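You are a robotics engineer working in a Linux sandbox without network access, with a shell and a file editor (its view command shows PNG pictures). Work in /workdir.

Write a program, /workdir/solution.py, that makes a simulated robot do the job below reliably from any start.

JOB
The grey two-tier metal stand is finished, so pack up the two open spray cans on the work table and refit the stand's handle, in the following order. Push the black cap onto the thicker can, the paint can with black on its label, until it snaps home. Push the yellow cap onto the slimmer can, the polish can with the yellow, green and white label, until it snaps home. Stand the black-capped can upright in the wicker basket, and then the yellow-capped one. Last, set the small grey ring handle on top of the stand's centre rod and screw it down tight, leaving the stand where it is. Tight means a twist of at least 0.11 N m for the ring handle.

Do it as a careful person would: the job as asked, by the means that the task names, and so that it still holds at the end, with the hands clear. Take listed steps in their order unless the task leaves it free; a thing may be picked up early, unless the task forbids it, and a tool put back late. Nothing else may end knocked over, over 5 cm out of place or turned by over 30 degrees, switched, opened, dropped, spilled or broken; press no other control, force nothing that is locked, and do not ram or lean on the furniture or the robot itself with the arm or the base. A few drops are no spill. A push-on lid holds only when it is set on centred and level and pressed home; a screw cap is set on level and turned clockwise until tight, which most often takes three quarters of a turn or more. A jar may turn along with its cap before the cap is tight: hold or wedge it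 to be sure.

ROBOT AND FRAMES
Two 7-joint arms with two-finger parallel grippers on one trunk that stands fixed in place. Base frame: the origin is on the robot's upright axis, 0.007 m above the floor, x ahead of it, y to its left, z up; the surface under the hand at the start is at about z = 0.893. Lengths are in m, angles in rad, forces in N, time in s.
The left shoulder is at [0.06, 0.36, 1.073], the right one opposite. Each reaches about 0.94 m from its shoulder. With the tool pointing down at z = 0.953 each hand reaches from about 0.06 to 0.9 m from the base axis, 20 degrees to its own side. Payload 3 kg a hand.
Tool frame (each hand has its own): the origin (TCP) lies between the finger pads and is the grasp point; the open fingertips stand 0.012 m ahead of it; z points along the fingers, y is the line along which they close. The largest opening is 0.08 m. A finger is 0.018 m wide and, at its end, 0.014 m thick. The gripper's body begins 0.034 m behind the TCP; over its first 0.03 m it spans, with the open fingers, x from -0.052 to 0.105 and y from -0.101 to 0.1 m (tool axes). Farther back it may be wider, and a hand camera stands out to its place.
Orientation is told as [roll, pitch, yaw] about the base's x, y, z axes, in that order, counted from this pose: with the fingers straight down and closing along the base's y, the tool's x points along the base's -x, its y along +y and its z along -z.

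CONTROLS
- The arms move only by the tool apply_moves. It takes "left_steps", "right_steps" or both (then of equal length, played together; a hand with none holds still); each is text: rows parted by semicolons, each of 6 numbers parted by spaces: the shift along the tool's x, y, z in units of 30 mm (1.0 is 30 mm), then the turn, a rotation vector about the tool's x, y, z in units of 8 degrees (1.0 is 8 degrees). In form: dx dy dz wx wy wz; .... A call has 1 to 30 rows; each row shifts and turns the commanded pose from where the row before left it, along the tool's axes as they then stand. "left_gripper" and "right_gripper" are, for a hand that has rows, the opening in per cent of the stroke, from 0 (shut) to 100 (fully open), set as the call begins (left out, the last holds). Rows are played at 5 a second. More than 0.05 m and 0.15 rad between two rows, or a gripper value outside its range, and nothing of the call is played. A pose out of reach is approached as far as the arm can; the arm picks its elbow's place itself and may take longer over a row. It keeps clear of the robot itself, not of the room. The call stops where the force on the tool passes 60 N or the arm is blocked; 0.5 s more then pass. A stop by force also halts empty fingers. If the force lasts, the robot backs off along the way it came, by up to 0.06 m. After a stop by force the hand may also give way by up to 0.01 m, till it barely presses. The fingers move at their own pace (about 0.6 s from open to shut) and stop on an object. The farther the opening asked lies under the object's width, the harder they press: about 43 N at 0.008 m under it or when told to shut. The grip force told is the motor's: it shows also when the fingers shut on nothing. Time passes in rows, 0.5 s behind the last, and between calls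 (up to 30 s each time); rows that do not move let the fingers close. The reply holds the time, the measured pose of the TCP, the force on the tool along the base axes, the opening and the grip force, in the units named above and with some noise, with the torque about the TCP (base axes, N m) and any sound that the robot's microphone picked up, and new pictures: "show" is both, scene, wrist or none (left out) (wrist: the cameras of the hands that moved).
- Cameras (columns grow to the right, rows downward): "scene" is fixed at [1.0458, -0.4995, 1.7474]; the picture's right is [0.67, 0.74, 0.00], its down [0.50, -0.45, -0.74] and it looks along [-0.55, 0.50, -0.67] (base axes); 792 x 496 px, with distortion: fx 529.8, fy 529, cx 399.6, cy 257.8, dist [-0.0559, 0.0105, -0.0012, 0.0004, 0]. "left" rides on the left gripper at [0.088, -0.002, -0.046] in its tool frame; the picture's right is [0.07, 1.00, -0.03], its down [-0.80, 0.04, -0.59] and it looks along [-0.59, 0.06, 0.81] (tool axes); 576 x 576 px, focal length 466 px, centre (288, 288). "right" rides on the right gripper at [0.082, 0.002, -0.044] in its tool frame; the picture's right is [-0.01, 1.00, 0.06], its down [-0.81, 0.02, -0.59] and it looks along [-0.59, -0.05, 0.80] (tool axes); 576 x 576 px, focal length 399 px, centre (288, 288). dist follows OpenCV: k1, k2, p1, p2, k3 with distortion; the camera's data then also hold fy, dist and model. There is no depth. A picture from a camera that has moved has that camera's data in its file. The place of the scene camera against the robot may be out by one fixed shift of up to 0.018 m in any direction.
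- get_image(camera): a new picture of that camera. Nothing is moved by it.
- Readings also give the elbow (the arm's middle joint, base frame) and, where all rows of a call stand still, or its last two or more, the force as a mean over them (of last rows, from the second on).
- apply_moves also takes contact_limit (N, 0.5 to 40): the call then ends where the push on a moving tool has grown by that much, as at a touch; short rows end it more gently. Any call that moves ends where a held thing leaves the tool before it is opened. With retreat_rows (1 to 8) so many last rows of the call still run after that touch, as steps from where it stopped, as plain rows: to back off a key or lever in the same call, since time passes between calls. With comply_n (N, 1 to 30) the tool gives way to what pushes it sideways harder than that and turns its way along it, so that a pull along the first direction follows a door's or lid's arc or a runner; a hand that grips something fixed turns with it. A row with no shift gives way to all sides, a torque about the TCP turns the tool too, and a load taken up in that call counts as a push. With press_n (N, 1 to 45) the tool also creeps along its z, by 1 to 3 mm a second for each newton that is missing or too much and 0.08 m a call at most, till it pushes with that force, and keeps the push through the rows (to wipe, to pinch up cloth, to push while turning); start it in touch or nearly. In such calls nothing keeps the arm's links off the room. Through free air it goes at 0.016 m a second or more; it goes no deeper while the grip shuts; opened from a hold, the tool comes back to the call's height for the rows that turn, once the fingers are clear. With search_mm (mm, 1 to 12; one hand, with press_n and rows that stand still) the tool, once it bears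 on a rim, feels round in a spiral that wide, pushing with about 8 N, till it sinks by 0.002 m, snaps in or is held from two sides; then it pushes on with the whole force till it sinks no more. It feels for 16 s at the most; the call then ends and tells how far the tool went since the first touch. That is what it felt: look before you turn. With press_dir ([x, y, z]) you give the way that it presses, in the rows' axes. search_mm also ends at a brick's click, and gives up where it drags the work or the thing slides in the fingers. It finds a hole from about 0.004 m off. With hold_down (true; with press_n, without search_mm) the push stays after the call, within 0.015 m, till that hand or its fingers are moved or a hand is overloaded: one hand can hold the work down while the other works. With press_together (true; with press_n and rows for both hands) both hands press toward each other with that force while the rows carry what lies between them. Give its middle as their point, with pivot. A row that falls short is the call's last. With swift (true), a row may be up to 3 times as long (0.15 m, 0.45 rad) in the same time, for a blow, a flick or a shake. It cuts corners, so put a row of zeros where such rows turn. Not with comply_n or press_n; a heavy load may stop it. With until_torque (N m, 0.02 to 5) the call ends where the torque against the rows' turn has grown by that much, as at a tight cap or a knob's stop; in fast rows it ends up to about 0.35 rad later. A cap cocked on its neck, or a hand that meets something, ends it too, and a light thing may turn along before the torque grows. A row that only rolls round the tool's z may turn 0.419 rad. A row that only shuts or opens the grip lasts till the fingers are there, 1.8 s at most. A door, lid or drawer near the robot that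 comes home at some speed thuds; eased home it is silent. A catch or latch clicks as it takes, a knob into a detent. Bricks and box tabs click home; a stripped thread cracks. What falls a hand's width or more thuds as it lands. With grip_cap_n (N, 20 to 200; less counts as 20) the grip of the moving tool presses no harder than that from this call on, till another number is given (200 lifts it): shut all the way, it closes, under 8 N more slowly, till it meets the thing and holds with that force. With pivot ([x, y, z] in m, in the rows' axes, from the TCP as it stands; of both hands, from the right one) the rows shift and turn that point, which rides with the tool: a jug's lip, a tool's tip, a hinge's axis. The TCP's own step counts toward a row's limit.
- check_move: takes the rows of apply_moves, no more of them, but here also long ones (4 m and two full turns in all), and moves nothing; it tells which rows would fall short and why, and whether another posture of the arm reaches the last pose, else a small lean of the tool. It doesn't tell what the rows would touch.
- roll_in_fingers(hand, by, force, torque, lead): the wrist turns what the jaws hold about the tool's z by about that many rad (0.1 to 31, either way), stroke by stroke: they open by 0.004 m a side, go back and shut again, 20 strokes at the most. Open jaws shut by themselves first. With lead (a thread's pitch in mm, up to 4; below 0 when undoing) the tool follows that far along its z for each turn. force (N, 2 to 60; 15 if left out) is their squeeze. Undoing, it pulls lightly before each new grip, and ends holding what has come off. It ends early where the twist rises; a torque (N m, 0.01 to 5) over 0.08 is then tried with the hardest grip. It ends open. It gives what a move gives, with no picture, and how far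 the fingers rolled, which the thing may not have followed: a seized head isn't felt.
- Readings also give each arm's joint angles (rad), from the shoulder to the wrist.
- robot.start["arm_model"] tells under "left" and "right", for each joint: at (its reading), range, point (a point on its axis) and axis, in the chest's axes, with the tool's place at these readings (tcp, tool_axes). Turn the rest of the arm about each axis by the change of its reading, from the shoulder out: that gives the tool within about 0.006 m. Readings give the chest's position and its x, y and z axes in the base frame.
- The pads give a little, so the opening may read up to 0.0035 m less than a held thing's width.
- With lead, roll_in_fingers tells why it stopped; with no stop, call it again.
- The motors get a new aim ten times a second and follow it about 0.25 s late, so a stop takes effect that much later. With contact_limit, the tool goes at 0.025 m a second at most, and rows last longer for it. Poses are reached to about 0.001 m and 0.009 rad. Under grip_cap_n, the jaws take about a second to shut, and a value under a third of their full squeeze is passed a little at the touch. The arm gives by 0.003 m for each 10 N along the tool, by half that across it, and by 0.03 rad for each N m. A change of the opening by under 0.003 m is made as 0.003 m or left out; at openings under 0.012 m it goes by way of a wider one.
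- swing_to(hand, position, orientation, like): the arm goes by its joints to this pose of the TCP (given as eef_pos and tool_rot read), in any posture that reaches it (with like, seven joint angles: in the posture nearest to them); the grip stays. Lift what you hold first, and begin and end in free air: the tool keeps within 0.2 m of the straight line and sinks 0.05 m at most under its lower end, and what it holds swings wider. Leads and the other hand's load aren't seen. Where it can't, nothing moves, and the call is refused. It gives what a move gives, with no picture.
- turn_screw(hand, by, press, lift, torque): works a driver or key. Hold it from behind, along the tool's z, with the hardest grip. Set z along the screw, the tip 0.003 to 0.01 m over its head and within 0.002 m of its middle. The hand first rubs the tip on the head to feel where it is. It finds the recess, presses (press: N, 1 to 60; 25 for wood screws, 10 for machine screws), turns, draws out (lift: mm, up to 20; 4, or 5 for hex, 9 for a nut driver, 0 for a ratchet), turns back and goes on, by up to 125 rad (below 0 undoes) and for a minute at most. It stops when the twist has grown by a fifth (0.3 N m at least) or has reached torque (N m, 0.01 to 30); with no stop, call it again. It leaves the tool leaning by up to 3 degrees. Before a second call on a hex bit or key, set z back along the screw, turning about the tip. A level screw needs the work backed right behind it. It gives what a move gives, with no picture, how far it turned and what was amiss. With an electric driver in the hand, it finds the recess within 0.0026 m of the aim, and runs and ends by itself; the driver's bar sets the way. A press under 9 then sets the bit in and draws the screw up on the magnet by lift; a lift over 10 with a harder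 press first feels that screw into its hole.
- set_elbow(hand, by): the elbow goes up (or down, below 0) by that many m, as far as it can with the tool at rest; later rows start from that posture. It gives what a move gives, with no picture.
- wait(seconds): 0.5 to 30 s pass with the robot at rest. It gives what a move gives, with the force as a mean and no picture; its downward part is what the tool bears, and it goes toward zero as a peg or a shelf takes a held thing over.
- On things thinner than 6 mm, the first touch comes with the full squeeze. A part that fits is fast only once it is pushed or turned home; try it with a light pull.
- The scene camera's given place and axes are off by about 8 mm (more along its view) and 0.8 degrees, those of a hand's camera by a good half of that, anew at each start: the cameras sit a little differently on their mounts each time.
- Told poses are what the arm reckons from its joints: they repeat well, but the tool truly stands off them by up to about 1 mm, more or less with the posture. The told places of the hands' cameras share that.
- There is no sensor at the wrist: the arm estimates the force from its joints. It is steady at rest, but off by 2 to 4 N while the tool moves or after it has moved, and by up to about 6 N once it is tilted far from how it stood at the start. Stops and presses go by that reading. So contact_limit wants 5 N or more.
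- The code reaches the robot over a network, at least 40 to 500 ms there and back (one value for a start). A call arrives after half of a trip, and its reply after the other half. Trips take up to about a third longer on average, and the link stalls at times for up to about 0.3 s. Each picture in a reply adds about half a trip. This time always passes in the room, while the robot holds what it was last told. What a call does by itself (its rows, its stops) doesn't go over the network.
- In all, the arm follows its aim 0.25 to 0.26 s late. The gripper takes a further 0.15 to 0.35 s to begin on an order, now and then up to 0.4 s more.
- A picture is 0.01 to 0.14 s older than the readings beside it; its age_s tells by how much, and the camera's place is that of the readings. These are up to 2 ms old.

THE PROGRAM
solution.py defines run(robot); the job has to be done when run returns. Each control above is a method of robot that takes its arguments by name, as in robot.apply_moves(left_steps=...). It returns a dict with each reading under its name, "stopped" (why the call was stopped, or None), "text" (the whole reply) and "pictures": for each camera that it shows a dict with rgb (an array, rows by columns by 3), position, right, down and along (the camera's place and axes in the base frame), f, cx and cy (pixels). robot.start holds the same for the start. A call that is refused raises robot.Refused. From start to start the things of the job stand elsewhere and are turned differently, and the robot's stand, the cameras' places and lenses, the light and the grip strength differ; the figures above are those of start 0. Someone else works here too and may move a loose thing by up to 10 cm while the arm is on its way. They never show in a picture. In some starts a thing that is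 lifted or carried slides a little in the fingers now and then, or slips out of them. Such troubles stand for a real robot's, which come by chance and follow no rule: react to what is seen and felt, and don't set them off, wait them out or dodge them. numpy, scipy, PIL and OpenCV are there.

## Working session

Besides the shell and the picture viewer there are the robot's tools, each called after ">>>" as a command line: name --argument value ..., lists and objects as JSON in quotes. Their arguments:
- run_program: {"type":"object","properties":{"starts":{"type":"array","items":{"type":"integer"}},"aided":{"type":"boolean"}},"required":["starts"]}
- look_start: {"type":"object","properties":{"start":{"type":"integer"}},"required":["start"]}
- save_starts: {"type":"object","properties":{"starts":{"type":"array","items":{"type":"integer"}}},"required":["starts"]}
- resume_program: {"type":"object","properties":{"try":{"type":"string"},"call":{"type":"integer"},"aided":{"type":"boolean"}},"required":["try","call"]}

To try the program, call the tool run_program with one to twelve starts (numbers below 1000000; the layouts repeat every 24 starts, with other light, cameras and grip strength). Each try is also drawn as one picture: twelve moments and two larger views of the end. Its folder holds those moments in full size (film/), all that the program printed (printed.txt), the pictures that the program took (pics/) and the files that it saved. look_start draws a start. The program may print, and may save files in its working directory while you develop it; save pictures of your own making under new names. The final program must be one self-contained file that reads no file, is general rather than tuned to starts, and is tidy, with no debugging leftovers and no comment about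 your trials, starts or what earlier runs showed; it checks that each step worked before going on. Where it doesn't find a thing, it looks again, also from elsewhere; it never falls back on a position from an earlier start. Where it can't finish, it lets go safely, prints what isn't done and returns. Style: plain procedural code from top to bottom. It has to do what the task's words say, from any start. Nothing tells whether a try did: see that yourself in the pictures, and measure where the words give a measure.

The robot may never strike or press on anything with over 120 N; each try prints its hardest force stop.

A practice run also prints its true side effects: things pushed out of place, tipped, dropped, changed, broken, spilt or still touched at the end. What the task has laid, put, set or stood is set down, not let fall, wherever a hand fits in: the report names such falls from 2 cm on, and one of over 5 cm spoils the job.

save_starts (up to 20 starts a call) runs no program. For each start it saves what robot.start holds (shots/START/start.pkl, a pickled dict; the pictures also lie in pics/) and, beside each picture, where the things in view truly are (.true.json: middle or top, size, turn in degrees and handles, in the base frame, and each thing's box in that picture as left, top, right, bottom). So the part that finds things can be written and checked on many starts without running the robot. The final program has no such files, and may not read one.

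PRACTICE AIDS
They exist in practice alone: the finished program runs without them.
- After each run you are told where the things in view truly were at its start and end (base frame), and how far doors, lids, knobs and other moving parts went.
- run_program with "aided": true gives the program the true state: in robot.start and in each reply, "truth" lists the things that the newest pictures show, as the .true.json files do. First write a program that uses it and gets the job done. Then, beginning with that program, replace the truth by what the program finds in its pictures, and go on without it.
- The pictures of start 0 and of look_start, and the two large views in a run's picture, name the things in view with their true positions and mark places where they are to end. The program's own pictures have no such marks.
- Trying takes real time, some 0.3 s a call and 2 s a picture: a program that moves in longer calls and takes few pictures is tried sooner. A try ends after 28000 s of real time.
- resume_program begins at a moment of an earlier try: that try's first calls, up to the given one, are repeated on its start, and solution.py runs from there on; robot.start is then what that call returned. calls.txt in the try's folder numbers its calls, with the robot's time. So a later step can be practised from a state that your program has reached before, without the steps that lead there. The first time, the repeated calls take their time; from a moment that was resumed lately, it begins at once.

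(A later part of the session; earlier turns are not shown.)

```bash
cd /workdir && cat parts/40_move.py parts/50_look.py
```

```text
# ---------------------------------------------------------------- moving

def act(control, **arguments):
    """Call one of the robot's controls, and note from its sounds whether a cap has snapped on or popped off."""
    STATE["reading"] = getattr(STATE["robot"], control)(**arguments)
    sounds = re.findall("snap|pop", " ".join(re.findall("heard:(.*)", STATE["reading"]["text"])))
    if sounds:
        tool = pose("left" if "left_steps" in arguments else arguments.get("hand", "right"))[0]
        things = [*WORLD["things"].values(), *WORLD["lost"].values(), *map(held_thing, STATE["held"])]
        can = min(things, key=lambda thing: np.linalg.norm(middle_of(thing) - tool) + 9 * ("can" not in thing["name"]))
        part = {can["name"].split()[0] + " cap"}
        STATE["done"] = STATE["done"] | part if sounds[-1] == "snap" else STATE["done"] - part
    return STATE["reading"]


def rows_through(hand, stops, step, sweep):
    """Rows that take the hand from where it is through these poses."""
    poses = [pose(hand)]
    for stop in stops:
        poses += between(hand, poses[-1], stop, step, sweep)
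    return [np.concatenate([(b[0] - a[0]) @ a[1] / 0.03, turn_between(a[1], b[1]) @ a[1] / np.radians(8)])
            for a, b in zip(poses, poses[1:])]


def still(count):
    return [np.zeros(6)] * count


def play(rows, **options):
    """Play rows for one or both hands, in as many calls as it takes, up to the first stop."""
    length = max(len(some) for some in rows.values())
    for first in range(0, length, 30):
        steps = {hand + "_steps": "; ".join(" ".join("%.5f" % value for value in row)
                                            for row in (some + still(length - len(some)))[first:first + 30])
                 for hand, some in rows.items()}
        if act("apply_moves", **steps, **options)["stopped"]:
            break
    return STATE["reading"]


def move(hand, *stops, step=0.035, sweep=0.13, **options):
    return play({hand: rows_through(hand, stops, step, sweep)}, **options)


def shifted(at, shift):
    return at[0] + shift, at[1]


def backed(at, distance):
    return shifted(at, -distance * at[1][:, 2])


def set_fingers(hand, opening):
    """Open or shut the fingers and wait for them; gives the opening that they reach."""
    play({hand: still(1)}, **{hand + "_gripper": min(100.0, 100 * opening / 0.08)})
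    return read(hand, "width")


def in_frame(thing, at):
    """A thing as it lies in a frame with this pose."""
    return dict(thing, position=(thing["position"] - at[0]) @ at[1], axes=at[1].T @ thing["axes"])


def from_frame(thing, at):
    return dict(thing, position=at[0] + at[1] @ thing["position"], axes=at[1] @ thing["axes"])


def tool_for(held, goal):
    """The tool's pose that brings a thing, as it lies in the hand, to the pose of goal."""
    axes = goal["axes"] @ held["axes"].T
    return goal["position"] - axes @ held["position"], axes


def holder(name):
    return next((hand for hand, load in STATE["held"].items() if load["name"] == name), None)


def held_thing(hand):
    return from_frame(STATE["held"][hand], pose(hand))


def loaded_hand(hand):
    load = [thing_balls(STATE["held"][hand])] if hand in STATE["held"] else []
    return np.vstack([hand_balls(read(hand, "width"))] + load)


def slack(hand):
    """How far the hand's load could slide down and still be held."""
    return thing_balls(held_thing(hand))[:, 2].max() - pose(hand)[0][2] if hand in STATE["held"] else 0.0


def check_load(hand):
    """Give up the step if what the hand held is gone."""
    if hand in STATE["held"]:
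        if STATE["reading"]["stopped"]:
            act("wait", seconds=0.5)
        if read(hand, "width") < 0.5 * STATE["held"][hand]["width"]:
            thing = held_thing(hand)
            del STATE["held"][hand]
            WORLD["lost"][thing["name"]] = thing
            raise RuntimeError("the %s slipped out of the fingers" % thing["name"])


def go(hand, *stops, **options):
    """Move through free air, and give up the step unless the hand arrives with its load."""
    stopped = move(hand, *stops, **options)["stopped"]
    check_load(hand)
    if stopped:
        raise RuntimeError("the %s hand was stopped: %s" % (hand, stopped))
    position, axes = pose(hand)
    if np.linalg.norm(position - stops[-1][0]) > 0.012 or np.linalg.norm(turn_between(axes, stops[-1][1])) > 0.08:
        raise RuntimeError("the %s hand did not reach its place" % hand)


def in_reach(hand, stops):
    """Whether the arm itself says that it can follow these poses."""
    rows = rows_through(hand, stops, 0.3, 0.5)
    text = "; ".join(" ".join("%.5f" % value for value in row) for row in rows[:30])
    return "fall short" not in STATE["robot"].check_move(**{hand + "_steps": text})["text"]


def raise_elbow(hand):
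    """Bring the elbow back up if it has drifted to one side."""
    if np.linalg.norm(read(hand, "elbow") - arm_shape(hand, [pose(hand)])[0][0, :2, :3].mean(axis=0)) > 0.06:
        act("set_elbow", hand=hand, by=0.1)


def rise(hand, height):
    """Go straight up by this much, or as far as the arm and the things over the hand allow."""
    poses = [shifted(pose(hand), UP * part) for part in np.linspace(0, height, 12)]
    gaps, spares = margins(hand, poses, loaded_hand(hand), all_but())
    free = np.logical_and.accumulate((gaps > min(gaps[0] - 0.002, 0.01)) & (spares >= min(spares[0], 0)))
    move(hand, poses[free.sum() - 1], step=0.015)
    check_load(hand)


def travel(hand, choices):
    """Go round all obstacles to the first of the choices that can be reached, and tell which it was.

    A choice is a list of poses: the hand goes to the first, and must be able to go on through the rest.
    """
    room, step = (max(0.035, slack(hand)), 0.03) if hand in STATE["held"] else (0.06, 0.04)
    raise_elbow(hand)
    for index, poses in enumerate(choices[:12]):
        stops = route(hand, pose(hand), poses[0], loaded_hand(hand), room)
        if stops and in_reach(hand, stops + poses[1:]):
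            go(hand, *stops, step=step)
            return index
    raise RuntimeError("the %s hand finds no free way" % hand)


# ---------------------------------------------------------------- looking

# Poses high above the table from which the two cameras see all of it: x, y, height, lean ahead, spin.
SURVEY = {"left": [(0.36, 0.4, 0.52, -0.1, 0.0), (0.5, 0.44, 0.52, 0.0, -1.2), (0.66, 0.32, 0.49, 0.7, -3.0),
                   (0.6, 0.12, 0.48, 0.3, -0.8), (0.42, 0.05, 0.48, 0.0, 0.9)],
          "right": [(0.4, -0.1, 0.48, 0.0, 0.7), (0.6, -0.55, 0.5, 0.35, 1.5), (0.64, -0.36, 0.48, 0.75, 2.9),
                    (0.4, -0.52, 0.52, -0.1, 0.0), (0.46, -0.26, 0.5, -0.15, -0.8)]}


def high_pose(x, y, height, lean, spin):
    return np.array([x, y, WORLD["table"] + height]), oriented([0, -lean, 0], spin)


def park(hand):
    """Bring the hand up beside its shoulder, and the arm into its usual posture."""
    rest = high_pose(0.34, 1.15 * shoulder(hand)[1], 0.5, 0.0, 0.0)
    if np.linalg.norm(pose(hand)[0] - rest[0]) > 0.02:
        travel(hand, [[rest]])
    if np.abs(read(hand, "joint angles")[[2, 4]]).max() > 0.3:
        act("swing_to", hand=hand, position=read(hand, "eef_pos").tolist(),
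            orientation=read(hand, "tool_rot").tolist(), like=[0, -0.3, 0, 1.6, 0, 1.9, 0])


def look(*hands):
    """Views from these hands as they stand, at rest."""
    pictures = play({hand: still(1) for hand in hands}, show="wrist")["pictures"]
    return [make_view(hand, pictures[hand]) for hand in hands]


def unhidden(view, thing):
    """The view without the pixels where its own hand's load or the other arm hides a thing."""
    view = dict(view, open=view["open"].copy())
    if view["hand"] in STATE["held"] and view["hand"] != holder(thing["name"]):
        load = held_thing(view["hand"])
        points = whole_outline(load, view)[0]
        cover(view, to_base(load, points + 0.002 * unit(points - points.mean(axis=0))))
    for *middle, radius in arm_balls(other_hand(view["hand"])):
        away, depth = np.linalg.norm(middle - view["position"]), (middle - view["position"]) @ view["axes"][:, 2]
        if away < np.linalg.norm(middle_of(thing) - view["position"]) and depth > 0.5 * away:
            centre = project(view, np.array(middle)).astype(int).tolist()
            cv2.circle(view["open"], centre, int(view["f"] * (radius + 0.003) / depth), 0.0, -1)
    return view


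def hidden_share(hand, eye, targets):
    """The share of these points that the other arm or a thing hides from eye."""
    lines = eye + (targets - eye) * np.linspace(0.1, 1 - 0.05 / np.linalg.norm(targets[0] - eye), 25)[:, None, None]
    balls = arm_balls(other_hand(hand))
    gaps = [distance_to(thing, lines) for thing in all_but()]
    gaps.append((np.linalg.norm(lines[:, :, None] - balls[:, :3], axis=-1) - balls[:, 3]).min(axis=2))
    return np.mean(np.min(gaps, axis=(0, 1)) < 0.005)


def point_camera(hand, target, eyes, tall=0.0):
    """Bring the camera to the handiest of these places from which it sees a target of this height."""
    rolls, targets = np.arange(0.1, 6.3, np.pi / 6), target + np.outer(np.linspace(-0.5, 0.5, 7), UP * tall)
    poses = [tool_for(STATE["mount"][hand], {"position": eye, "axes": frame(target - eye, heading(roll))})
             for eye in eyes for roll in rolls]
    gaps, spares = margins(hand, poses, loaded_hand(hand), all_but())
    costs = np.repeat([3 * hidden_share(hand, eye, targets) + 2 * np.linalg.norm(eye - target) for eye in eyes], 12)
    costs += effort(hand, poses) + [np.linalg.norm(at[0] - pose(hand)[0]) for at in poses]
    travel(hand, [[poses[k]] for k in np.argsort(costs) if gaps[k] > 0.04 and spares[k] > 0.005])


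def watch(hand, target, tall, distances, slopes):
    """Bring the camera of the other hand to where it sees target from the side; gives both hands' views."""
    towards = bearing(shoulder(other_hand(hand)) - target)
    point_camera(other_hand(hand), target, [target + away * unit(heading(towards + angle) + slope * UP)
                                            for angle in (-0.7, -0.35, 0.0, 0.35, 0.7)
                                            for away in distances for slope in slopes], tall)
    return look(*HANDS)


def survey():
    """Views of the whole table from both hands."""
    views = []
    for stops in zip(SURVEY["left"], SURVEY["right"]):
        rows = {hand: rows_through(hand, [high_pose(*stop)], 0.04, 0.14) + still(1) for hand, stop in zip(HANDS, stops)}
        reply = play(rows, show="wrist")
        if reply["stopped"]:
            raise RuntimeError("the look round the table was stopped: %s" % reply["stopped"])
        views += [make_view(hand, reply["pictures"][hand]) for hand in HANDS]
    return views


def remember(thing):
    WORLD["things"][thing["name"]] = thing
    WORLD["lost"].pop(thing["name"], None)
    return thing


def lose(name):
    WORLD["lost"][name] = WORLD["things"].pop(name)


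def candidates(name, views, area):
    """Where the views seem to show a thing, best first. One that has been lost may also have fallen over."""
    sized = [thing for thing in [*WORLD["lost"].values(), *all_but()] if thing["name"].split()[0] == name.split()[0]]
    scale = sized[0]["scale"] if sized else 1.0 if name == "stand" else None
    found = find_standing(name, views, area, scale)
    if "colour" in SHAPES[name] and WORLD["lost"] and sized and not (found and found[0]["merit"] > 0.85):
        found += find_fallen(make_thing(name, np.zeros(3), scale=scale), views, area)
    return found


def seek(name, views, area=WORK_AREA):
    """Look for a thing in these views, and remember it if it is there."""
    found = [find_basket(views)] if name == "basket" else candidates(name, views, area)
    cap = name.replace("capped can", "cap")
    if cap != name and cap not in STATE["done"]:
        found += candidates(name.replace("capped ", ""), views, area)
    found = [thing for thing in found if thing and thing["merit"] > 0.55]
    if found and remember(max(found, key=lambda thing: thing["merit"]))["name"] != name:
        WORLD["lost"][cap] = dict(WORLD["lost"].pop(name), name=cap)
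        raise RuntimeError("the %s has come off its can" % cap)


def first_look():
    """Measure the table and the cameras, and find the things of the job and the paint tin."""
    views = look(*HANDS) + survey()
    if not calibrate(views):
        raise RuntimeError("the table's height could not be measured")
    for view in views[-2:]:
        STATE["mount"][view["hand"]] = in_frame({key: view[key] for key in ("position", "axes")}, pose(view["hand"]))
    names = ("basket", "stand", "tin", "yellow can", "black can", "yellow cap", "black cap", "ring")
    for name in names:
        seek(name, views)
    for name in names:
        if name != "tin":
            known(name)
    STATE["done"].add("look")


def refit(thing, views):
    """The thing fitted anew near its known pose, or None if the views don't show it there."""
    reaches = (0.003, 0.002, 0.002, 0.0015) if thing["name"] == "ring" else (0.005, 0.004, 0.003, 0.002)
    fitted = fit_outline(thing, [unhidden(view, thing) for view in views], SLIDE + SPIN, reaches)
    fitted["merit"] = backing(fitted, 1)
    return fitted if fitted["merit"] > 0.4 else None


def confirm(name, views):
    """See that a thing is where it is thought to be, or give up the step."""
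    thing = refit(known(name), views)
    if not thing:
        lose(name)
        raise RuntimeError("the %s is not where it should be" % name)
    other_way = refit(flipped(thing), views) if name.endswith("cap") else None
    if other_way and other_way["merit"] > thing["merit"] + 0.1:
        remember(other_way)
        raise RuntimeError("the %s lies the other way round" % name)
    return remember(thing)


def look_round(middle):
    """Views of a place on the table from high up on several sides, by the nearer of the free hands."""
    hand = min(HANDS, key=lambda side: np.linalg.norm(shoulder(side) - middle) + 9 * (side in STATE["held"]))
    for side in HANDS:
        if side not in STATE["held"] and pose(side)[0][2] < WORLD["table"] + 0.3:
            rise(side, WORLD["table"] + 0.33 - pose(side)[0][2])
    if other_hand(hand) not in STATE["held"]:
        park(other_hand(hand))
    towards, views = bearing(shoulder(hand) - middle), []
    for sideways in (-0.2, 0.0, 0.2):
        eyes = [middle + heading(towards) * nearer + heading(towards + np.pi / 2) * sideways + UP * height
                for nearer in (0.2, 0.3, 0.42) for height in (0.44, 0.5)]
        try:
            point_camera(hand, middle + UP * 0.05, eyes)
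        except RuntimeError:
            continue
        views += look(hand)
    return views


def known(name):
    """A thing's pose; if that isn't known, it is searched for, first where it was last and then all over."""
    places = [(0.62, -0.15), (0.62, 0.2), (0.85, 0.0), (0.85, -0.35), (0.6, -0.55), (0.7, 0.4)]
    if name in WORLD["lost"]:
        last = WORLD["lost"][name]["position"][:2]
        places = [last] + sorted(places, key=lambda place: np.linalg.norm(place - last))
    for place in places:
        if name in WORLD["things"]:
            break
        middle = np.append(place, WORLD["table"])
        views = look_round(middle)
        if views:
            seek(name, views, around(middle, 0.28))
    if name not in WORLD["things"]:
        raise LookupError("the %s was not found" % name)
    return WORLD["things"][name]


def measure_basket():
    """Look down into the basket from over its corners, which shows how it leans; gives these views."""
    basket = known("basket")
    middle, views = to_base(basket, UP * 0.12), []
    park("left")
    for corner in ((1, 1), (1, -1), (-1, -1), (-1, 1)):
        offset = basket["axes"] @ np.append(np.multiply(corner, 0.1), 0)
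        inward = heading(bearing(shoulder("right") - middle))
        eyes = [middle + offset + UP * height + inward * nearer for height in (0.34, 0.4) for nearer in (0.03, 0.08)]
        point_camera("right", middle, eyes)
        views += look("right")
    basket = fit_basket(basket, views, ()) if "fresh" in basket else None
    if not basket or basket["merit"] < 0.75:
        basket = find_basket(views)
    if not basket or np.linalg.norm(to_base(basket, UP * 0.12) - middle) > 0.15:
        lose("basket")
        raise RuntimeError("the basket is not where it should be")
    remember(dict(basket, fresh=True))
    return views
```

```bash
cd /workdir && cat parts/60_handle.py parts/70_cans.py
```

```text
# ---------------------------------------------------------------- taking and setting down

WIDE_OPEN = 0.08
LOOSE = ("black can", "yellow can", "black capped can", "yellow capped can", "black cap", "yellow cap")


def axis_grips(thing, tilts, share=0.5):
    """How a can or cap lies in a hand that leans from its axis by each of these angles (degrees).

    The fingers hold it as near to this share of its height as they can; tilts that the palm forbids are left out.
    """
    alone, grips = make_thing(thing["name"], np.zeros(3), scale=thing["scale"]), []
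    spots = list(itertools.product(np.linspace(*SHAPES[thing["name"]]["grip"], 40) * thing["scale"][2],
                                   np.arange(0, 0.0065, 0.001)))
    spots.sort(key=lambda spot: abs(spot[0] - share * size_of(thing, "height")) + 4 * spot[1])
    for tilt in np.radians(tilts):
        axes = oriented([0, -tilt, 0], 0.0)
        poses = [backed((UP * height, axes), back) for height, back in spots]
        clear = distance_to(alone, placed(PALM, poses)[..., :3]).min(axis=1) > 0.002
        if clear.any():
            grips.append(dict(in_frame(alone, poses[clear.argmax()]), opening=WIDE_OPEN,
                              width=2 * size_of(thing, "radius")))
    return grips


def side_grips(can):
    """The grip on a capped can that keeps the wrist highest.

    The pads hold the body, since a cap held alone is easily levered off. They reach over the cap's edge, so that
    they don't catch under it.
    """
    return axis_grips(can, range(-66, -91, -2), 1.0)[:1]


def spun(thing, count=36):
    """A round thing in the poses that look the same."""
    return [dict(thing, axes=thing["axes"] @ turn(UP * 2 * np.pi * k / count)) for k in range(count)]


def spun_like(thing, other):
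    return dict(thing, axes=frame(thing["axes"][:, 2], other["axes"][:, 0]))


def ways_to_hold(hand, grip, places, things):
    """Costs and poses, cheapest first, in which the open hand fits round a thing at any of these places."""
    poses = [tool_for(grip, place) for place in places]
    reached = [k for k in np.flatnonzero(arm_shape(hand, poses)[2] > 0) if poses[k][1][2, 2] < 0.1] if poses else []
    if not reached:
        return []
    poses, costs = [poses[k] for k in reached], np.array([places[k].get("cost", 0.0) for k in reached])
    near = [step for at in poses for step in (at, backed(at, 0.04), backed(at, 0.08), shifted(at, UP * 0.03))]
    room = margins(hand, near, hand_balls(grip["opening"]), things, False)
    gaps, spares = np.reshape(room, (2, -1, 4)).min(axis=2)
    costs += effort(hand, poses) + np.interp(gaps, (0.005, 0.014, 0.03), (1.3, 0.4, 0))
    return [(costs[k], poses[k]) for k in np.argsort(costs) if gaps[k] > 0.005 and spares[k] > 0]


def carrying_costs(hand, starts, ways):
    """The cost of each way to hold a load when coming from each start: a long turn tips the load of a leaning tool."""
    spins, ends = ([lean_and_spin(hand, *at)[1] for at in poses] for poses in (starts, [at for _, at in ways]))
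    turns, lean = np.abs(np.subtract.outer(spins, ends)), np.linalg.norm(lean_and_spin(hand, *starts[0])[0])
    return [cost for cost, _ in ways] + 0.1 * turns + 2 * lean ** 2 * (turns > LEVEL_TURN - 0.05)


def grip_plans(grips, starts, goals, hands=HANDS, gone=(), met=()):
    """Ways to take a thing so that it can be brought to one of the goals, cheapest first.

    Things that will be gone by then are in nobody's way, nor are those that the load is to meet at its goal.
    """
    plans = []
    for grip, hand in itertools.product(grips, hands):
        picks = ways_to_hold(hand, grip, starts, all_but(grip["name"], *gone))
        ways = ways_to_hold(hand, grip, goals if picks else [], all_but(grip["name"], *gone, *met))
        if ways:
            later = carrying_costs(hand, [at for _, at in picks], ways).min(axis=1)
            some = [{"cost": cost + more, "hand": hand, "grip": grip, "pose": at} for (cost, at), more in zip(picks, later)]
            plans += sorted(some, key=lambda plan: plan["cost"])[:3]
    return sorted(plans, key=lambda plan: plan["cost"])


def free_spots(thing, reach=0.72, count=6):
    """Places on the bare table near a thing and within this reach of the right shoulder, best first.

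    They have room round them and, if it can be, lie off the right arm's way to the other cans.
    """
    nearest = np.percentile(WORLD["bare"][:, 0], 3) + 0.05
    spots = level_grid((nearest, -0.4), (0.85, 0.2), 0.02, WORLD["table"]).reshape(-1, 3)
    spots = spots[np.linalg.norm(spots[:, None] - WORLD["bare"], axis=2).min(axis=1) < 0.04]
    room, in_the_way = np.full(len(spots), 0.14), np.zeros(len(spots))
    for other in all_but(thing["name"]):
        for height in (0.0, 0.08, 0.13):
            room = np.minimum(room, distance_to(other, spots + UP * height) + 0.03 * (size_of(other, "height") < 0.07))
        if "can" in other["name"]:
            wrist = other["position"] + 0.2 * heading(bearing(shoulder("right") - other["position"]))
            in_the_way += np.maximum(0.16 - np.linalg.norm(spots - wrist, axis=1), 0)
    stretch = np.maximum(np.linalg.norm((spots - shoulder("right"))[:, :2], axis=1) - reach, 0)
    chosen = []
    for k in np.argsort(2 * stretch + in_the_way + 0.3 * np.linalg.norm(spots - thing["position"], axis=1) - room):
        if room[k] > 0.075 and all(np.linalg.norm(spots[k] - spot) > 0.07 for spot in chosen):
            chosen.append(spots[k])
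    return chosen[:count]


def let_go(hand, opening=WIDE_OPEN, distance=0.08):
    """Open the hand and draw it back; what it held is taken to stay where it is."""
    if hand in STATE["held"]:
        remember(held_thing(hand))
        del STATE["held"][hand]
    set_fingers(hand, opening)
    move(hand, backed(pose(hand), 0.02), step=0.005)
    move(hand, backed(pose(hand), distance - 0.02), step=0.015)


def take(name, plans):
    """Take and lift a thing by the first plan that can be reached, after a last look at it; gives the hand."""
    if not plans:
        raise RuntimeError("no hand can get at the %s" % name)
    hand = plans[0]["hand"]
    plans = [plan for plan in plans if plan["hand"] == hand]
    park(other_hand(hand))
    if read(hand, "width") < WIDE_OPEN - 0.005:
        set_fingers(hand, WIDE_OPEN)
    plan = plans[travel(hand, [[backed(plan["pose"], 0.085), plan["pose"]] for plan in plans])]
    at, grip = tool_for(in_frame(known(name), plan["pose"]), confirm(name, look(hand))), plan["grip"]
    go(hand, backed(at, 0.07), step=0.01, **{hand + "_gripper": 100 * grip["opening"] / WIDE_OPEN})
    stopped = move(hand, at, step=0.01, contact_limit=8)["stopped"]
    width = 0.0 if stopped and np.linalg.norm(pose(hand)[0] - at[0]) > 0.003 else set_fingers(hand, 0.0)
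    if not -0.01 < width - grip["width"] < 0.004 or width < 0.003:
        let_go(hand, grip["opening"])
        lose(name)
        raise RuntimeError("the fingers did not close on the %s as they should" % name)
    del WORLD["things"][name]
    STATE["held"][hand] = dict(grip, width=width)
    go(hand, shifted(at, UP * 0.014), step=0.005)
    return hand


def fit_load(hand, views, reaches, widest):
    """The load fitted in the tool's frame, and whether it has plainly slid down or swung, by up to an angle."""
    views = [in_frame(unhidden(view, held_thing(hand)), pose(hand)) for view in views]
    held, down = STATE["held"][hand], unit(-UP @ pose(hand)[1] * [1, 0, 1])
    stayed = fit_outline(held, views, SLIDE + RISE, reaches)
    moved = fit_best([from_frame(held, (down * slid, turn([0, swing, 0])))
                      for slid in np.arange(0, max(slack(hand), 0.01), 0.003)
                      for swing in sorted(np.linspace(-widest, widest, 15), key=abs)],
                     views, SLIDE + RISE + SWING, reaches)
    plain = backing(moved, 1) > 0.45 and moved["support"].sum() > stayed["support"].sum() + 0.15
    return moved if plain else stayed, plain


def measure_load(hand, view):
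    """See from one side whether a can or cap has moved in the fingers; how far off it seems to be is not trusted."""
    held, at = STATE["held"][hand], pose(hand)
    seen, moved = fit_load(hand, [view], (0.007, 0.005, 0.004, 0.004), 0.24)
    if moved:
        swung = from_frame(held, (np.zeros(3), seen["axes"] @ held["axes"].T))
        down, sight = unit(-UP @ at[1] * [1, 0, 1]), in_frame(view, at)["position"] - middle_of(seen)
        slid = np.linalg.lstsq(np.column_stack([down, sight]), seen["position"] - swung["position"], rcond=None)[0][0]
        STATE["held"][hand] = dict(swung, position=swung["position"] + max(slid, 0) * down)
    return held_thing(hand)


def touch_down(hand, at, leeway):
    """Lower the hand gently till it meets something; tells whether it did so within leeway of this pose.

    With a load it may also stop higher up, as far as that can have slid down in the fingers.
    """
    for _ in range(3):
        stopped = None
        if pose(hand)[0][2] > at[0][2] + 0.016:
            stopped = move(hand, shifted(at, UP * 0.012), step=0.01, contact_limit=6)["stopped"]
        stopped = stopped or move(hand, shifted(at, -UP * (leeway + 0.005)), step=0.002, contact_limit=6)["stopped"]
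        check_load(hand)
        if not stopped or pose(hand)[0][2] < at[0][2] + 0.004 or read(hand, "contact_force")[2] > 5:
            break
    return bool(stopped) and -leeway < pose(hand)[0][2] - at[0][2] < max(leeway, slack(hand))


def hover(hand, places, height, besides=()):
    """Carry the load to this height over the handiest of the places; gives the tool's pose for that place."""
    ways = ways_to_hold(hand, STATE["held"][hand], places, all_but(*besides))
    if not ways:
        raise RuntimeError("there is no room for the %s" % STATE["held"][hand]["name"])
    ways = [ways[k][1] for k in np.argsort(carrying_costs(hand, [pose(hand)], ways)[0])]
    return ways[travel(hand, [[shifted(at, UP * height), at] for at in ways])]


def set_down(hand, places):
    """Set the load on the table at one of these places, let go, and see that it stays."""
    name, opening = STATE["held"][hand]["name"], STATE["held"][hand]["opening"]
    at = hover(hand, places, 0.02)
    goal = from_frame(STATE["held"][hand], at)
    if not touch_down(hand, at, 0.015):
        rise(hand, 0.03)
        raise RuntimeError("the %s found nothing to rest on" % name)
    let_go(hand, opening)
    remember(goal)
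    confirm(name, look(hand))


def upright_places(thing, spots):
    return [place for rank, spot in enumerate(spots)
            for place in spun(dict(thing, position=spot, axes=np.eye(3), cost=0.3 * rank))]


def any_grips(thing):
    if "capped" in thing["name"]:
        return side_grips(thing)
    tilts = (-90, -82, -75, -68, -60, -45, -30, 0, 30, 45, 60)
    return axis_grips(thing, tilts, 0.72 if "can" in thing["name"] else 0.5)


def ways_to_move(name):
    thing = known(name)
    return grip_plans(any_grips(thing), spun(thing), spun(thing))


def helpful_move(names, planner):
    """Plans to stand one of these things on a free spot that leaves the planner a way; each has its "places"."""
    for thing in [WORLD["things"][name] for name in names if name in WORLD["things"]]:
        spots = []
        for spot in free_spots(thing):
            remember(dict(thing, position=spot, axes=np.eye(3)))
            if len(spots) < 3 and planner():
                spots.append(spot)
        remember(thing)
        places = upright_places(thing, spots)
        plans = grip_plans(any_grips(thing), spun(thing), places) if places else []
        if plans:
            return [dict(plan, places=places) for plan in plans]
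    return []


def make_room(planner, name):
    """The planner's plans for a step with the named thing; if it has none, that or another is moved first."""
    neighbours = [other for other in LOOSE if other != name]
    for _ in range(2):
        plans = planner()
        moves = [] if plans else helpful_move([name] + neighbours, planner)
        if not plans and not moves and not ways_to_move(name):
            moves = helpful_move(neighbours, lambda: ways_to_move(name))
        if not moves:
            return plans
        set_down(take(moves[0]["grip"]["name"], moves), moves[0]["places"])
    return planner()


def righting_plans(name):
    """Plans, each with its "places", to stand a fallen thing up, or to lay a cap on its side that is on its head."""
    thing = known(name)
    spots = free_spots(thing, count=3)
    tilts, places = (-90, -82, -75, -60, -45, 45, 60), upright_places(thing, spots)
    if thing["axes"][2, 2] < -0.7:
        tilts = (-150, -135, -120, 120, 135, 150)
        places = [way for spot in spots for angle in np.arange(0, 6.2, np.pi / 6)
                  for way in spun(toppled(thing, spot, np.pi / 2, angle), 2)]
    level = dict(thing, axes=frame(thing["axes"][:, 2], [0.01, 0, 1]))
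    return [dict(plan, places=places) for plan in grip_plans(axis_grips(thing, tilts, 0.48), spun(level), places)]


def stand_up(name):
    """Find a can or cap, and stand it upright if it isn't."""
    for _ in range(3):
        if known(name)["axes"][2, 2] > 0.97:
            return
        plans = make_room(lambda: righting_plans(name), name)
        set_down(take(name, plans), plans[0]["places"])
    raise RuntimeError("the %s does not stay upright" % name)


# ---------------------------------------------------------------- the cans

def seated_cap(colour):
    """The cap as it sits on its can."""
    can = known(colour + " can")
    rise_to_seat = SHAPES[colour + " capped can"]["height"] - SHAPES[colour + " cap"]["height"]
    return make_thing(colour + " cap", to_base(can, UP * rise_to_seat), can["axes"], can["scale"])


def capping_plans(colour):
    cap, over = known(colour + " cap"), seated_cap(colour)
    over["position"] += UP * 0.04
    return grip_plans(axis_grips(cap, (0, 15, 30, -30, -45, -60), 0.45), spun(cap), spun(over), met=(colour + " can",))


def packing_plans(can, limit, gone=()):
    """The right hand's plans, up to some cost, for bringing a capped can into the basket."""
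    plans = grip_plans(side_grips(can), spun(can), basket_places(can), ("right",), gone)
    return [plan for plan in plans if plan["cost"] < limit]


def handy_plans(colour):
    """The plans for capping that are easy on the arm and leave the can where it can be taken up."""
    plans = [plan for plan in capping_plans(colour) if plan["cost"] < 2.2]
    can = dict(known(colour + " can"), name=colour + " capped can")
    gone = (colour + " can", "black cap", "yellow cap", "black capped can")
    return plans if plans and (floor_rise(can["position"]) or packing_plans(can, 3.6, gone)) else []


def fetch_cap(colour):
    """Take the cap, first bringing its can or something in the way to a better place if need be; gives the hand."""
    for name in (colour + " can", colour + " cap"):
        stand_up(name)
    plans = make_room(lambda: handy_plans(colour), colour + " can")
    return take(colour + " cap", plans or make_room(lambda: capping_plans(colour), colour + " can"))


def set_cap_on(colour):
    """Set the cap loosely on its can."""
    hand = holder(colour + " cap") or fetch_cap(colour)
    hover(hand, spun(seated_cap(colour)), 0.07, (colour + " can",))
    views = watch(hand, seated_cap(colour)["position"], 0.2, (0.3, 0.38, 0.46, 0.56), (0.3, 0.6))
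    measure_load(hand, views[HANDS.index(other_hand(hand))])
    confirm(colour + " can", views)
    at = tool_for(STATE["held"][hand], spun_like(seated_cap(colour), held_thing(hand)))
    go(hand, shifted(at, UP * 0.04), step=0.01)
    if not touch_down(hand, at, 0.007):
        rise(hand, 0.06)
        raise RuntimeError("the %s cap did not go onto its can" % colour)
    del STATE["held"][hand]
    let_go(hand)
    remember(dict(WORLD["things"].pop(colour + " can"), name=colour + " capped can"))
    confirm(colour + " capped can", look(hand))


def press(hand, force, rows, **options):
    return play({hand: rows}, press_n=force, press_dir=(-UP @ pose(hand)[1]).tolist(), **options)


def fingertip_grips(can):
    """How a capped can lies under shut fingers whose lowest edge rests on the middle of its cap."""
    alone, grips = make_thing(can["name"], np.zeros(3), scale=can["scale"]), []
    for tilt in np.radians((0, 15, 30, -30, -45, -60)):
        axes = oriented([0, -tilt, 0], 0.0)
        tip = np.array([0.007 * np.sign(tilt), 0, 0.012])
        grips.append(dict(in_frame(alone, (UP * size_of(can, "height") - axes @ tip, axes)), opening=0.0))
    return grips


def snap_cap(colour):
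    """Push on the cap with shut fingers till it snaps home."""
    stand_up(colour + " capped can")
    can = known(colour + " capped can")
    plans = [(cost + np.linalg.norm(pose(hand)[0] - at[0]), hand, at) for hand in HANDS for grip in fingertip_grips(can)
             for cost, at in ways_to_hold(hand, grip, spun(can), all_but(can["name"]))[:3]]
    if not plans:
        raise RuntimeError("no hand can get at the %s cap" % colour)
    plans.sort(key=lambda plan: plan[0])
    hand = plans[0][1]
    ways = [at for _, side, at in plans if side == hand]
    if margins(hand, ways[:1], hand_balls(0.0), [])[0][0] < 0.06:
        park(other_hand(hand))
    set_fingers(hand, 0.0)
    at = ways[travel(hand, [[shifted(at, UP * 0.02), at] for at in ways])]
    touched = touch_down(hand, at, 0.01)
    for force in (25, 45):
        if touched and colour + " cap" not in STATE["done"]:
            press(hand, force, still(10))
    if touched and colour + " cap" not in STATE["done"]:
        move(hand, shifted(pose(hand), -UP * 0.002), step=0.0005)
    move(hand, shifted(pose(hand), UP * 0.045), step=0.005)
    set_fingers(hand, WIDE_OPEN)
    if colour + " cap" not in STATE["done"]:
        lose(can["name"])
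        raise RuntimeError("the %s cap did not snap home" % colour)


def cap_can(colour):
    if not any(colour + " capped can" in WORLD[kind] for kind in ("things", "lost")):
        set_cap_on(colour)
    if colour + " cap" not in STATE["done"]:
        snap_cap(colour)


def basket_places(can):
    """How a can may be set on the basket's floor, if need be leaning a little to keep the wrist off the rim.

    A basket that is propped on something rocks least with its load at its lower end and toward its higher side.
    """
    basket, radius, places = known("basket"), size_of(can, "radius"), []
    free, slope = BASKET_CORE * basket["scale"][:2] - radius, basket["axes"][2, :2]
    shares = [share for share in (-0.85, -0.6, -0.3, 0.3, 0.6, 0.85)
              if "yellow" in can["name"] or (abs(share) > 0.5 and share * slope[0] < 0.025)]
    for along, across in itertools.product(shares, (-0.7, -0.35, 0.0, 0.35, 0.7)):
        foot = basket["position"] + basket["axes"] @ np.append(free * [along, across], 0.008)
        cost = 0.2 * abs(across) + slope @ [5 * along, -10 * across]
        if all(distance_to(thing, foot + UP * 0.05) > radius + 0.03 for thing in all_but("basket", can["name"])):
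            places += [dict(way, position=foot + UP * lean * radius, axes=way["axes"] @ turn([0, -lean, 0]),
                            cost=cost + 7 * lean)
                       for way in spun(dict(can, axes=basket["axes"]), 24) for lean in (0.0, 0.05, 0.1)]
    return [place for place in places if place["axes"][2, 2] > np.cos(0.16)]


def set_in_basket(colour):
    name, hand = colour + " capped can", "right"
    if not known("basket").get("fresh"):
        measure_basket()
    known("basket")["fresh"] = False
    take(name, make_room(lambda: packing_plans(known(name), 4.6), name) or packing_plans(known(name), np.inf))
    goal = from_frame(STATE["held"][hand], hover(hand, basket_places(STATE["held"][hand]), 0.1))
    if colour + " cap" not in STATE["done"]:
        raise RuntimeError("the %s cap has come loose" % colour)
    can = measure_load(hand, watch(hand, middle_of(held_thing(hand)), 0.2, (0.42, 0.5, 0.58, 0.66), (0.4, 0.7))[0])
    if not touch_down(hand, tool_for(STATE["held"][hand], spun_like(goal, can)), 0.015):
        rise(hand, 0.1)
        raise RuntimeError("the %s did not come to stand on the basket's floor" % name)
    let_go(hand)
    remember(dict(goal, axes=known("basket")["axes"]))
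    rise(hand, 0.12)


def check_basket():
    """See which cans stand upright in the basket."""
    views = measure_basket()
    for colour in ("black", "yellow"):
        name = colour + " capped can"
        STATE["done"].discard(colour + " can")
        if name in WORLD["things"] and floor_rise(known(name)["position"]):
            lose(name)
            seek(name, views, around(WORLD["lost"][name]["position"], 0.12))
            if floor_rise(known(name)["position"]) and known(name)["axes"][2, 2] > 0.97:
                STATE["done"].add(colour + " can")


def pack_can(colour):
    name = colour + " capped can"
    stand_up(name)
    if not floor_rise(known(name)["position"]):
        set_in_basket(colour)
    check_basket()
    if colour + " can" not in STATE["done"]:
        raise RuntimeError("the %s does not stand in the basket" % name)
```

```bash
cd /workdir && cat parts/80_ring.py parts/90_job.py dev/trace.py dev/mk.sh dev/l.sh dev/s.sh dev/ed.py
```

```text
# ---------------------------------------------------------------- the ring handle

HUB_OPENING, WIRE_OPENING, PINCH_OPENING = 0.036, 0.024, 0.04
SCREW_PUSH, TIGHT = 42, 0.25
# How the ring lies in the hand that pinches the top of its loop, with the hub pointing along the fingers.
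PINCHED = {"position": UP * (RING_RADIUS - 0.004), "axes": frame([0, 1, 0], UP), "opening": PINCH_OPENING}


def flat_grip(spot, direction, opening, width, tilt=0.0):
    """How the ring lies in a hand that took it from above at this spot, with the fingertips just off the table."""
    ring = flat_ring((0, 0), 0.0)
    height = WORLD["table"] + 0.0015 + 0.012 * np.cos(tilt) + 0.008 * abs(np.sin(tilt))
    axes = frame(-UP, heading(direction)) @ turn([0, tilt, 0])
    position = np.append(to_base(ring, spot)[:2] - 0.009 * axes[:2, 2], height)
    return dict(in_frame(ring, (position, axes)), opening=opening, width=width)


def hub_grip():
    return flat_grip(np.array([0.038, 0, 0]), 0.0, HUB_OPENING, 0.016)


def hub_plans(ring):
    return grip_plans([hub_grip()], [ring], [ring], ("right",))


def lay_ring_ready():
    """Take the ring by its wire and lay it where the right hand has room to take its hub."""
    ring = known("ring")
    places = [flat_ring(spot, angle) for spot in free_spots(ring, 0.68, 2) for angle in np.arange(0, 6.2, np.pi / 8)]
    places = [dict(place, cost=plan["cost"]) for place in places for plan in hub_plans(place)]
    for tilts in ((0.0,), (-0.2, 0.2), (-0.45, 0.45)):
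        grips = [flat_grip(RING_RADIUS * heading(angle), angle + side * np.pi / 2, WIRE_OPENING, 0.007, tilt)
                 for angle in np.radians(np.arange(60, 301, 15)) for side in (-1, 1) for tilt in tilts]
        plans = grip_plans(grips, [ring], places)
        if plans:
            break
    set_down(take("ring", plans), places)


def measure_ring(hand, views):
    """See how the ring lies between the pads."""
    ring, _ = fit_load(hand, views, (0.004, 0.003, 0.003, 0.002, 0.002), 0.6)
    if backing(ring, 1) > 0.4 and abs(ring["position"][1]) < 0.006:
        STATE["held"][hand] = dict(ring, position=ring["position"] * [1, 0, 1])
    return held_thing(hand)


def hand_over():
    """The right hand shows the ring by its hub, and the left pinches the top of its loop."""
    places = [(np.array([x, y, WORLD["table"] + height]), frame([0, 1, -1], [0, -1, -1]))
              for height in (0.2, 0.26, 0.32) for x in (0.43, 0.37, 0.5) for y in (-0.05, 0.0, -0.1)]
    pinches = [tool_for(PINCHED, from_frame(STATE["held"]["right"], at)) for at in places]
    rooms = [margins(hand, poses, hand_balls(PINCH_OPENING), all_but(), False)
             for hand, ats in (("right", places), ("left", pinches)) for poses in (ats, [backed(at, 0.08) for at in ats])]
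    good = np.all([(gaps > 0.025) & (spares > 0) for gaps, spares in rooms], axis=0)
    travel("right", [[at] for at, fine in zip(places, good) if fine])
    set_fingers("left", PINCH_OPENING)
    ready = backed(tool_for(PINCHED, held_thing("right")), 0.09)
    travel("left", [[shifted(ready, aside * pose("right")[1][:, 2]), ready] for aside in (0.08, 0.06, 0.04)])
    views = look("left")
    go("left", ready)
    at = tool_for(PINCHED, measure_ring("right", views + look(*HANDS)))
    go("left", backed(at, 0.04), step=0.015)
    go("left", at, step=0.01, contact_limit=10)
    width = set_fingers("left", 0.0)
    if not 0.003 < width < 0.01:
        let_go("left", PINCH_OPENING)
        raise RuntimeError("the left hand missed the ring")
    STATE["held"]["left"] = dict(STATE["held"].pop("right"), width=width, **PINCHED)
    let_go("right", HUB_OPENING, 0.1)
    measure_ring("left", look(*HANDS))


def on_rod(hand):
    """The tool's pose that sets the ring's hub upright on the stand's rod."""
    ring = held_thing(hand)
    flat = unit(ring["axes"][:, 2] * [1, 1, 0])
    top = to_base(known("stand"), UP * SHAPES["stand"]["height"])
    return tool_for(STATE["held"][hand], {"position": top + UP * HUB_END, "axes": frame(flat, -UP)})


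def set_ring_on(hand):
    """Lower the ring onto the rod, with its loop facing the other hand's camera."""
    top = to_base(known("stand"), UP * SHAPES["stand"]["height"])
    towards = bearing(shoulder("right") - top)
    over = top + UP * (HUB_END + RING_RADIUS + 0.025)
    travel(hand, [[(over, oriented([0, 0, 0], towards + np.pi / 2 + spin))] for spin in (0.0, 0.3, -0.3)])
    point_camera("right", top + UP * 0.03, [top + heading(towards + angle) * away + UP * height
                                            for angle in (-0.2, 0, 0.2) for away in (0.24, 0.3, 0.38)
                                            for height in (0.08, 0.14)])
    views = look(*HANDS)
    measure_ring(hand, views)
    confirm("stand", views)
    at = on_rod(hand)
    go(hand, shifted(at, UP * 0.012), step=0.005, sweep=0.05)
    if not touch_down(hand, at, 0.006):
        rise(hand, 0.04)
        raise RuntimeError("the ring missed the rod")


def roll(hand, angle, sweep, **options):
    """Turn the tool clockwise about the stand's rod; tells whether the twist stopped it."""
    start, axis = pose(hand), known("stand")["position"]
    stops = [(axis + turn(-UP * part) @ (start[0] - axis), turn(-UP * part) @ start[1])
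             for part in np.linspace(0, angle, int(abs(angle) / sweep) + 2)[1:]]
    return "torque" in (move(hand, *stops, sweep=1.0, **options)["stopped"] or "")


def screw_to(hand, spin):
    """Turn the ring on till the tool has this spin; tells whether it came tight before that.

    The push keeps the light stand from turning along. One rise of the twist may be noise; three in a row are not.
    """
    rises = 0
    for _ in range(12):
        remaining = lean_and_spin(hand, *pose(hand))[1] - spin
        if rises == 3 or (remaining < 0.05 and not rises):
            break
        press(hand, SCREW_PUSH, still(5))
        angle, sweep = (0.14, 0.02) if rises else (remaining, 0.112)
        rises = rises + 1 if roll(hand, angle, sweep, press_n=SCREW_PUSH, until_torque=TIGHT) else 0
    press(hand, 1, still(8))
    return rises == 3


def thread_holds(hand):
    """Pull lightly on the ring, and see whether the stand follows."""
    start, heights = pose(hand), []
    for lift in (0.0, 0.006, 0.012):
        move(hand, shifted(start, UP * lift), step=0.002)
        guesses = [changed(known("stand"), np.eye(9)[2] * up) for up in np.arange(0, lift + 0.001, 0.002)]
        heights.append(fit_best(guesses, look(other_hand(hand)), RISE, (0.003, 0.002, 0.002))["position"][2])
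        if lift and heights[-1] - heights[0] > 0.4 * lift:
            move(hand, start, step=0.002)
            return True
    return False


def start_thread(hand):
    """Give the ring its first part of a turn, and let go of it once it holds."""
    press(hand, 12, still(4))
    roll(hand, 1.3, 0.1, press_n=12)
    press(hand, 1, still(6))
    if not thread_holds(hand):
        rise(hand, 0.03)
        raise RuntimeError("the ring's thread did not take")
    del STATE["held"][hand]
    set_fingers(hand, WIDE_OPEN)


def screw_ring(hand):
    """Screw the ring down in half turns, with the fingers across its loop and the palm on top of it."""
    spin, stand = lean_and_spin(hand, *pose(hand))[1] + np.pi / 2, known("stand")
    middle = to_base(stand, UP * (SHAPES["stand"]["height"] + HUB_END + RING_RADIUS + WIRE_RADIUS + PALM[0, 2]))
    for stroke in range(10):
        at = (middle, oriented([0, 0, 0], spin + np.pi / 2 * (stroke > 0)))
        move(hand, (pose(hand)[0] + UP * 0.004, pose(hand)[1]), shifted(at, UP * 0.008), sweep=0.14)
        if not touch_down(hand, at, 0.012) or abs(set_fingers(hand, 0.0) - 2 * (RING_RADIUS + WIRE_RADIUS)) > 0.008:
            break
        middle = np.append(middle[:2], pose(hand)[0][2])
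        if screw_to(hand, spin - np.pi / 2):
            STATE["done"].add("ring")
            break
        set_fingers(hand, WIDE_OPEN)
    let_go(hand, distance=0.09)
    if "ring" not in STATE["done"]:
        raise LookupError("the ring did not come tight")


def fit_ring():
    if not holder("ring"):
        if not any(plan["cost"] < 2.0 for plan in hub_plans(known("ring"))):
            lay_ring_ready()
        take("ring", hub_plans(known("ring")))
    if holder("ring") == "right":
        hand_over()
    set_ring_on("left")
    start_thread("left")
    screw_ring("left")


# ---------------------------------------------------------------- the job

def put_aside(hand):
    """Set what the hand holds on a free spot of the table."""
    load = held_thing(hand)
    spots = free_spots(dict(load, position=np.append(load["position"][:2], WORLD["table"])), count=3)
    if load["name"] == "ring":
        set_down(hand, [flat_ring(spot, angle) for spot in spots for angle in np.arange(0, 6.2, np.pi / 8)])
    else:
        set_down(hand, upright_places(load, spots))


def lower_and_let_go(hand):
    position, axes = pose(hand)
    move(hand, (np.append(position[:2], WORLD["table"] + 0.012), axes), step=0.005, contact_limit=6)
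    let_go(hand)


def let_go_safely():
    """Set down what the hands still hold, if need be right where they are, and bring them clear."""
    for hand in HANDS:
        for step in (put_aside, lower_and_let_go, park):
            if hand in STATE["held"] or step is park:
                try:
                    step(hand)
                except (RuntimeError, LookupError, STATE["robot"].Refused) as trouble:
                    print("While clearing the %s hand: %s." % (hand, trouble))


# The parts of the job in their order: name, what it asks, and the step that does it with its arguments.
JOB = [("look", "find the things on the table", first_look),
       ("black cap", "push the black cap onto the paint can", cap_can, "black"),
       ("yellow cap", "push the yellow cap onto the polish can", cap_can, "yellow"),
       ("black can", "stand the black-capped can in the basket", pack_can, "black"),
       ("yellow can", "stand the yellow-capped can in the basket", pack_can, "yellow"),
       ("ring", "screw the ring handle onto the stand", fit_ring)]


def parts_left():
    return [part for part in JOB if part[0] not in STATE["done"]]


def run(robot):
    STATE.update(robot=robot, reading=robot.start)
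    STATE["model"] = {hand: {key: np.array(value) for key, value in robot.start["arm_model"][hand].items()}
                      for hand in HANDS}
    tries = []
    while parts_left() and tries.count(parts_left()[0]) < 8:
        tries.append(parts_left()[0])
        name, _, step, *arguments = tries[-1]
        try:
            for hand, load in list(STATE["held"].items()):
                if not (load["name"] == name and (name.endswith("cap") or load["opening"] == PINCH_OPENING)):
                    put_aside(hand)
            step(*arguments)
        except (RuntimeError, robot.Refused) as trouble:
            print("Trying again, since %s." % trouble)
        except LookupError as trouble:
            print("Giving up, since %s." % trouble)
            break
    let_go_safely()
    for part in parts_left():
        print("Not done: %s." % part[1])


# ================= dev tracing (not part of the final program)
import pickle as _pk, time as _tm, traceback as _tb, sys as _sys, re as _re
_LOG=open('log.txt','w'); _N={'call':0,'pic':0,'truth':{}}
np.set_printoptions(precision=4,suppress=True,linewidth=220)
def _log(*a): print(*a,file=_LOG,flush=True)
def _f(v,k=1000): return '['+' '.join('%.0f'%(x*k) for x in np.ravel(v))+']'
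def _g(v,k=1000): return '['+' '.join('%.1f'%(x*k) for x in np.ravel(v))+']'
def _truths(r):
    T={}
    for t in r.get('truth',[]) or []:
        n=t['name']
        if n=='lid': n='black cap' if t['size'][2]/t['size'][0]<0.85 else 'yellow cap'
        if 'top' in t: n='floor'
        T[{'spray can':'black can','furniture polish can':'yellow can','two-tier stand':'stand','wicker basket':'basket','ring handle':'ring','white paint lid':'tin'}.get(n,n)]=t
    return T
def _who():
    f=_sys._getframe(2); names=[]
    while f and f.f_code.co_name!='run':
        if f.f_code.co_name not in('play','move','act','w','<listcomp>'): names.append(f.f_code.co_name)
        f=f.f_back
    return '<'.join(names[:3])
_act=act
def act(control,**a):
    r=_act(control,**a); _N['call']+=1
    hs=[h for h in HANDS if h+'_steps' in a or a.get('hand')==h] or list(STATE['held']) or ['right']
    extra=[l.split(';')[0].replace('stopped in row','STOP').replace('the force on the tool changed by as much as was asked','touch')[:150] if l.startswith('stopped') else l[:150] for l in r['text'].split('\n') if not l.startswith(('left_','right_','chest','t:')) and 'joints allow' not in l]
    if r.get('pictures'):
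        _N['truth'].update(_truths(r)); _N['pic']+=1
        _pk.dump({'reading':r,'world':WORLD,'state':{k:v for k,v in STATE.items() if k not in('robot','reading')}},open('p%03d.pkl'%_N['call'],'wb'))
    for h in hs[-1:] if len(hs)>1 else hs:
        _log('%3d t%.0f %s %s'%(_N['call'],r['t'],_who(),h[0]),_f(r[h+'_eef_pos']),_f(r[h+'_tool_rot'],57.3),'F',_f(r[h+'_contact_force'],1),'Tz%.2f w%.1f'%(r[h+'_wrist_torque'][2],1000*r[h+'_width']),'q',_f(r[h+'_joint angles'],10),*extra)
    return r
def _err(th):
    n=th['name'].replace('capped ',''); t=_N['truth'].get(n)
    if not t: return ''
    if n=='basket': return 'err'+_g(to_base(th,UP*0.008)-_N['truth']['floor']['top'])+' tilt %.1f/%s'%(np.degrees(np.arccos(th['axes'][2,2])),t['tilt'])
    c=to_base(th,np.array([0.0065,0,0]) if n=='ring' else UP*SHAPES[n]['height']/2)
    return 'err'+_g(c-t['centre'])+' tilt %.1f/%s'%(np.degrees(np.arccos(np.clip(-th['axes'][2,0] if n=='ring' else th['axes'][2,2],-1,1))),t['tilt'])
def _desc(th): return 'None' if not th else '%s %s m%.2f s%.3f %s'%(th['name'],_f(th['position']),th.get('merit',-1),th['scale'][2],_err(th))
def _wrap(name,after):
    if name not in globals(): return
    f=globals()[name]
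    def w(*a,**k):
        t=_tm.process_time(); r=f(*a,**k); s=after(r,*a); t=_tm.process_time()-t
        if s or t>3: _log('      %s:'%name,s,'(%.1fs)'%t if t>1 else '')
        return r
    globals()[name]=w
_wrap('remember',lambda r,*a:'' if _sys._getframe(2).f_code.co_name=='helpful_move' else _desc(r))
_wrap('backing',lambda r,th,*a:'%s %.2f'%(th['name'],r) if r<0.5 and _sys._getframe(2).f_code.co_name=='refit' else '')
def _reach(r,*a):
    _N['call']+=1
    return '' if r else 'NO '+_f(a[1][-1][0])+_f(a[1][-1][1][:,2],100)+_f(a[1][-1][1][:,0],100)
_wrap('in_reach',_reach)
_wrap('route',lambda r,*a:'' if r else 'NO')
_take=take
def take(name,plans):
    _log('      take',name,*['%s c%.1f t%.0f'%(p['hand'][0],p['cost'],np.degrees(np.arccos(-p['pose'][1][2,2]-1e-12))*-np.sign(p['pose'][1][2,0])) for p in plans[:2]])
    return _take(name,plans)
def _held(r,hand,*a):
    q=STATE['held'][hand]
    return '%s sup %s | '%(_g(q['position']),np.round(q.get('support',0),2))+_desc(r)
_wrap('measure_load',_held); _wrap('measure_ring',_held)
_wrap('thread_holds',lambda r,*a:str(r))
_print=print
def print(*a,**k):
    if 'file' not in k: _print('PRINT',*a,file=_LOG,flush=True)
    if 'file' not in k and _sys.exc_info()[0] in (KeyError,IndexError): _print(_tb.format_exc()[-900:],file=_LOG,flush=True)
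    _print(*a,**k)
_run=run
def run(robot):
    _N['truth'].update(_truths(robot.start))
    try: _run(robot)
    except (KeyError,IndexError): _log(_tb.format_exc()[-900:]); print(_tb.format_exc()[-150:])
    except (RuntimeError,LookupError) as e: print('ERROR',e)
    except Exception: _log(_tb.format_exc()[-900:]); print(_tb.format_exc()[-150:])
    _log('cpu %.0f'%_tm.process_time())
#!/bin/bash
cd /workdir; cat parts/*.py dev/trace.py "$@" > solution.py; python3 -m py_compile solution.py
#!/bin/bash
# usage: l.sh rundir [from [to]] : compact log
d=$(ls -d /workdir/runs/*$1 | tail -1)
awk -v a=${2:-0} -v b=${3:-9999} '{ if ($1 ~ /^[0-9]+$/) n=$1; if (n>=a && n<=b) print }' $d/log.txt | if [ -z "$Q" ]; then sed 's/ q \[[^]]*\]//'; else cat; fi | sed 's/^ *//; s/-0\([] ]\)/0\1/g' | grep -E -v "${X:-^$}"
#!/bin/bash
# one-paragraph summary of each try of a run
for d in /workdir/runs/$1*; do echo "== ${d##*/}: $(grep -E '^ +take |PRINT|NO|heard|left the tool|holds: False|Error|cpu|STOP.*torque' $d/log.txt | sed -E 's/^ +take (.)[a-z]* ?(capped )?([a-z]*) ([lr] c[0-9.]+ t-?[0-9]+).*/\1\2\3 \4/; s/^ *([0-9]+) t[0-9]+ ([a-z_]+).*(heard: .*|left the tool)/\1 \2 \3/; s/^ *([0-9]+) .*STOP ([0-9]+).*torque.*/T\2/; s/PRINT Trying again, since(.{0,70}).*/!\1/; s/^ +//; s/in_reach: NO.*/nr/; s/heard: //' | uniq -c | sed -E 's/^ *1 //; s/^ +//' | paste -sd'|' | cut -c1-${2:-700})"; done
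def sub(p,a,b,n=1):
    p=_p(p); s=open(p).read(); assert a in s,(p,a); open(p,'w').write(s.replace(a,b) if n==0 else s.replace(a,b,n))
def cut(p,a,b,new):
    p=_p(p); s=open(p).read(); i=s.index(a); j=s.index(b,i+1) if b else len(s); open(p,'w').write(s[:i]+new+s[j:])
def _p(p):
    import glob
    return glob.glob('/workdir/parts/%s_*.py'%p)[0] if isinstance(p,int) else p
```

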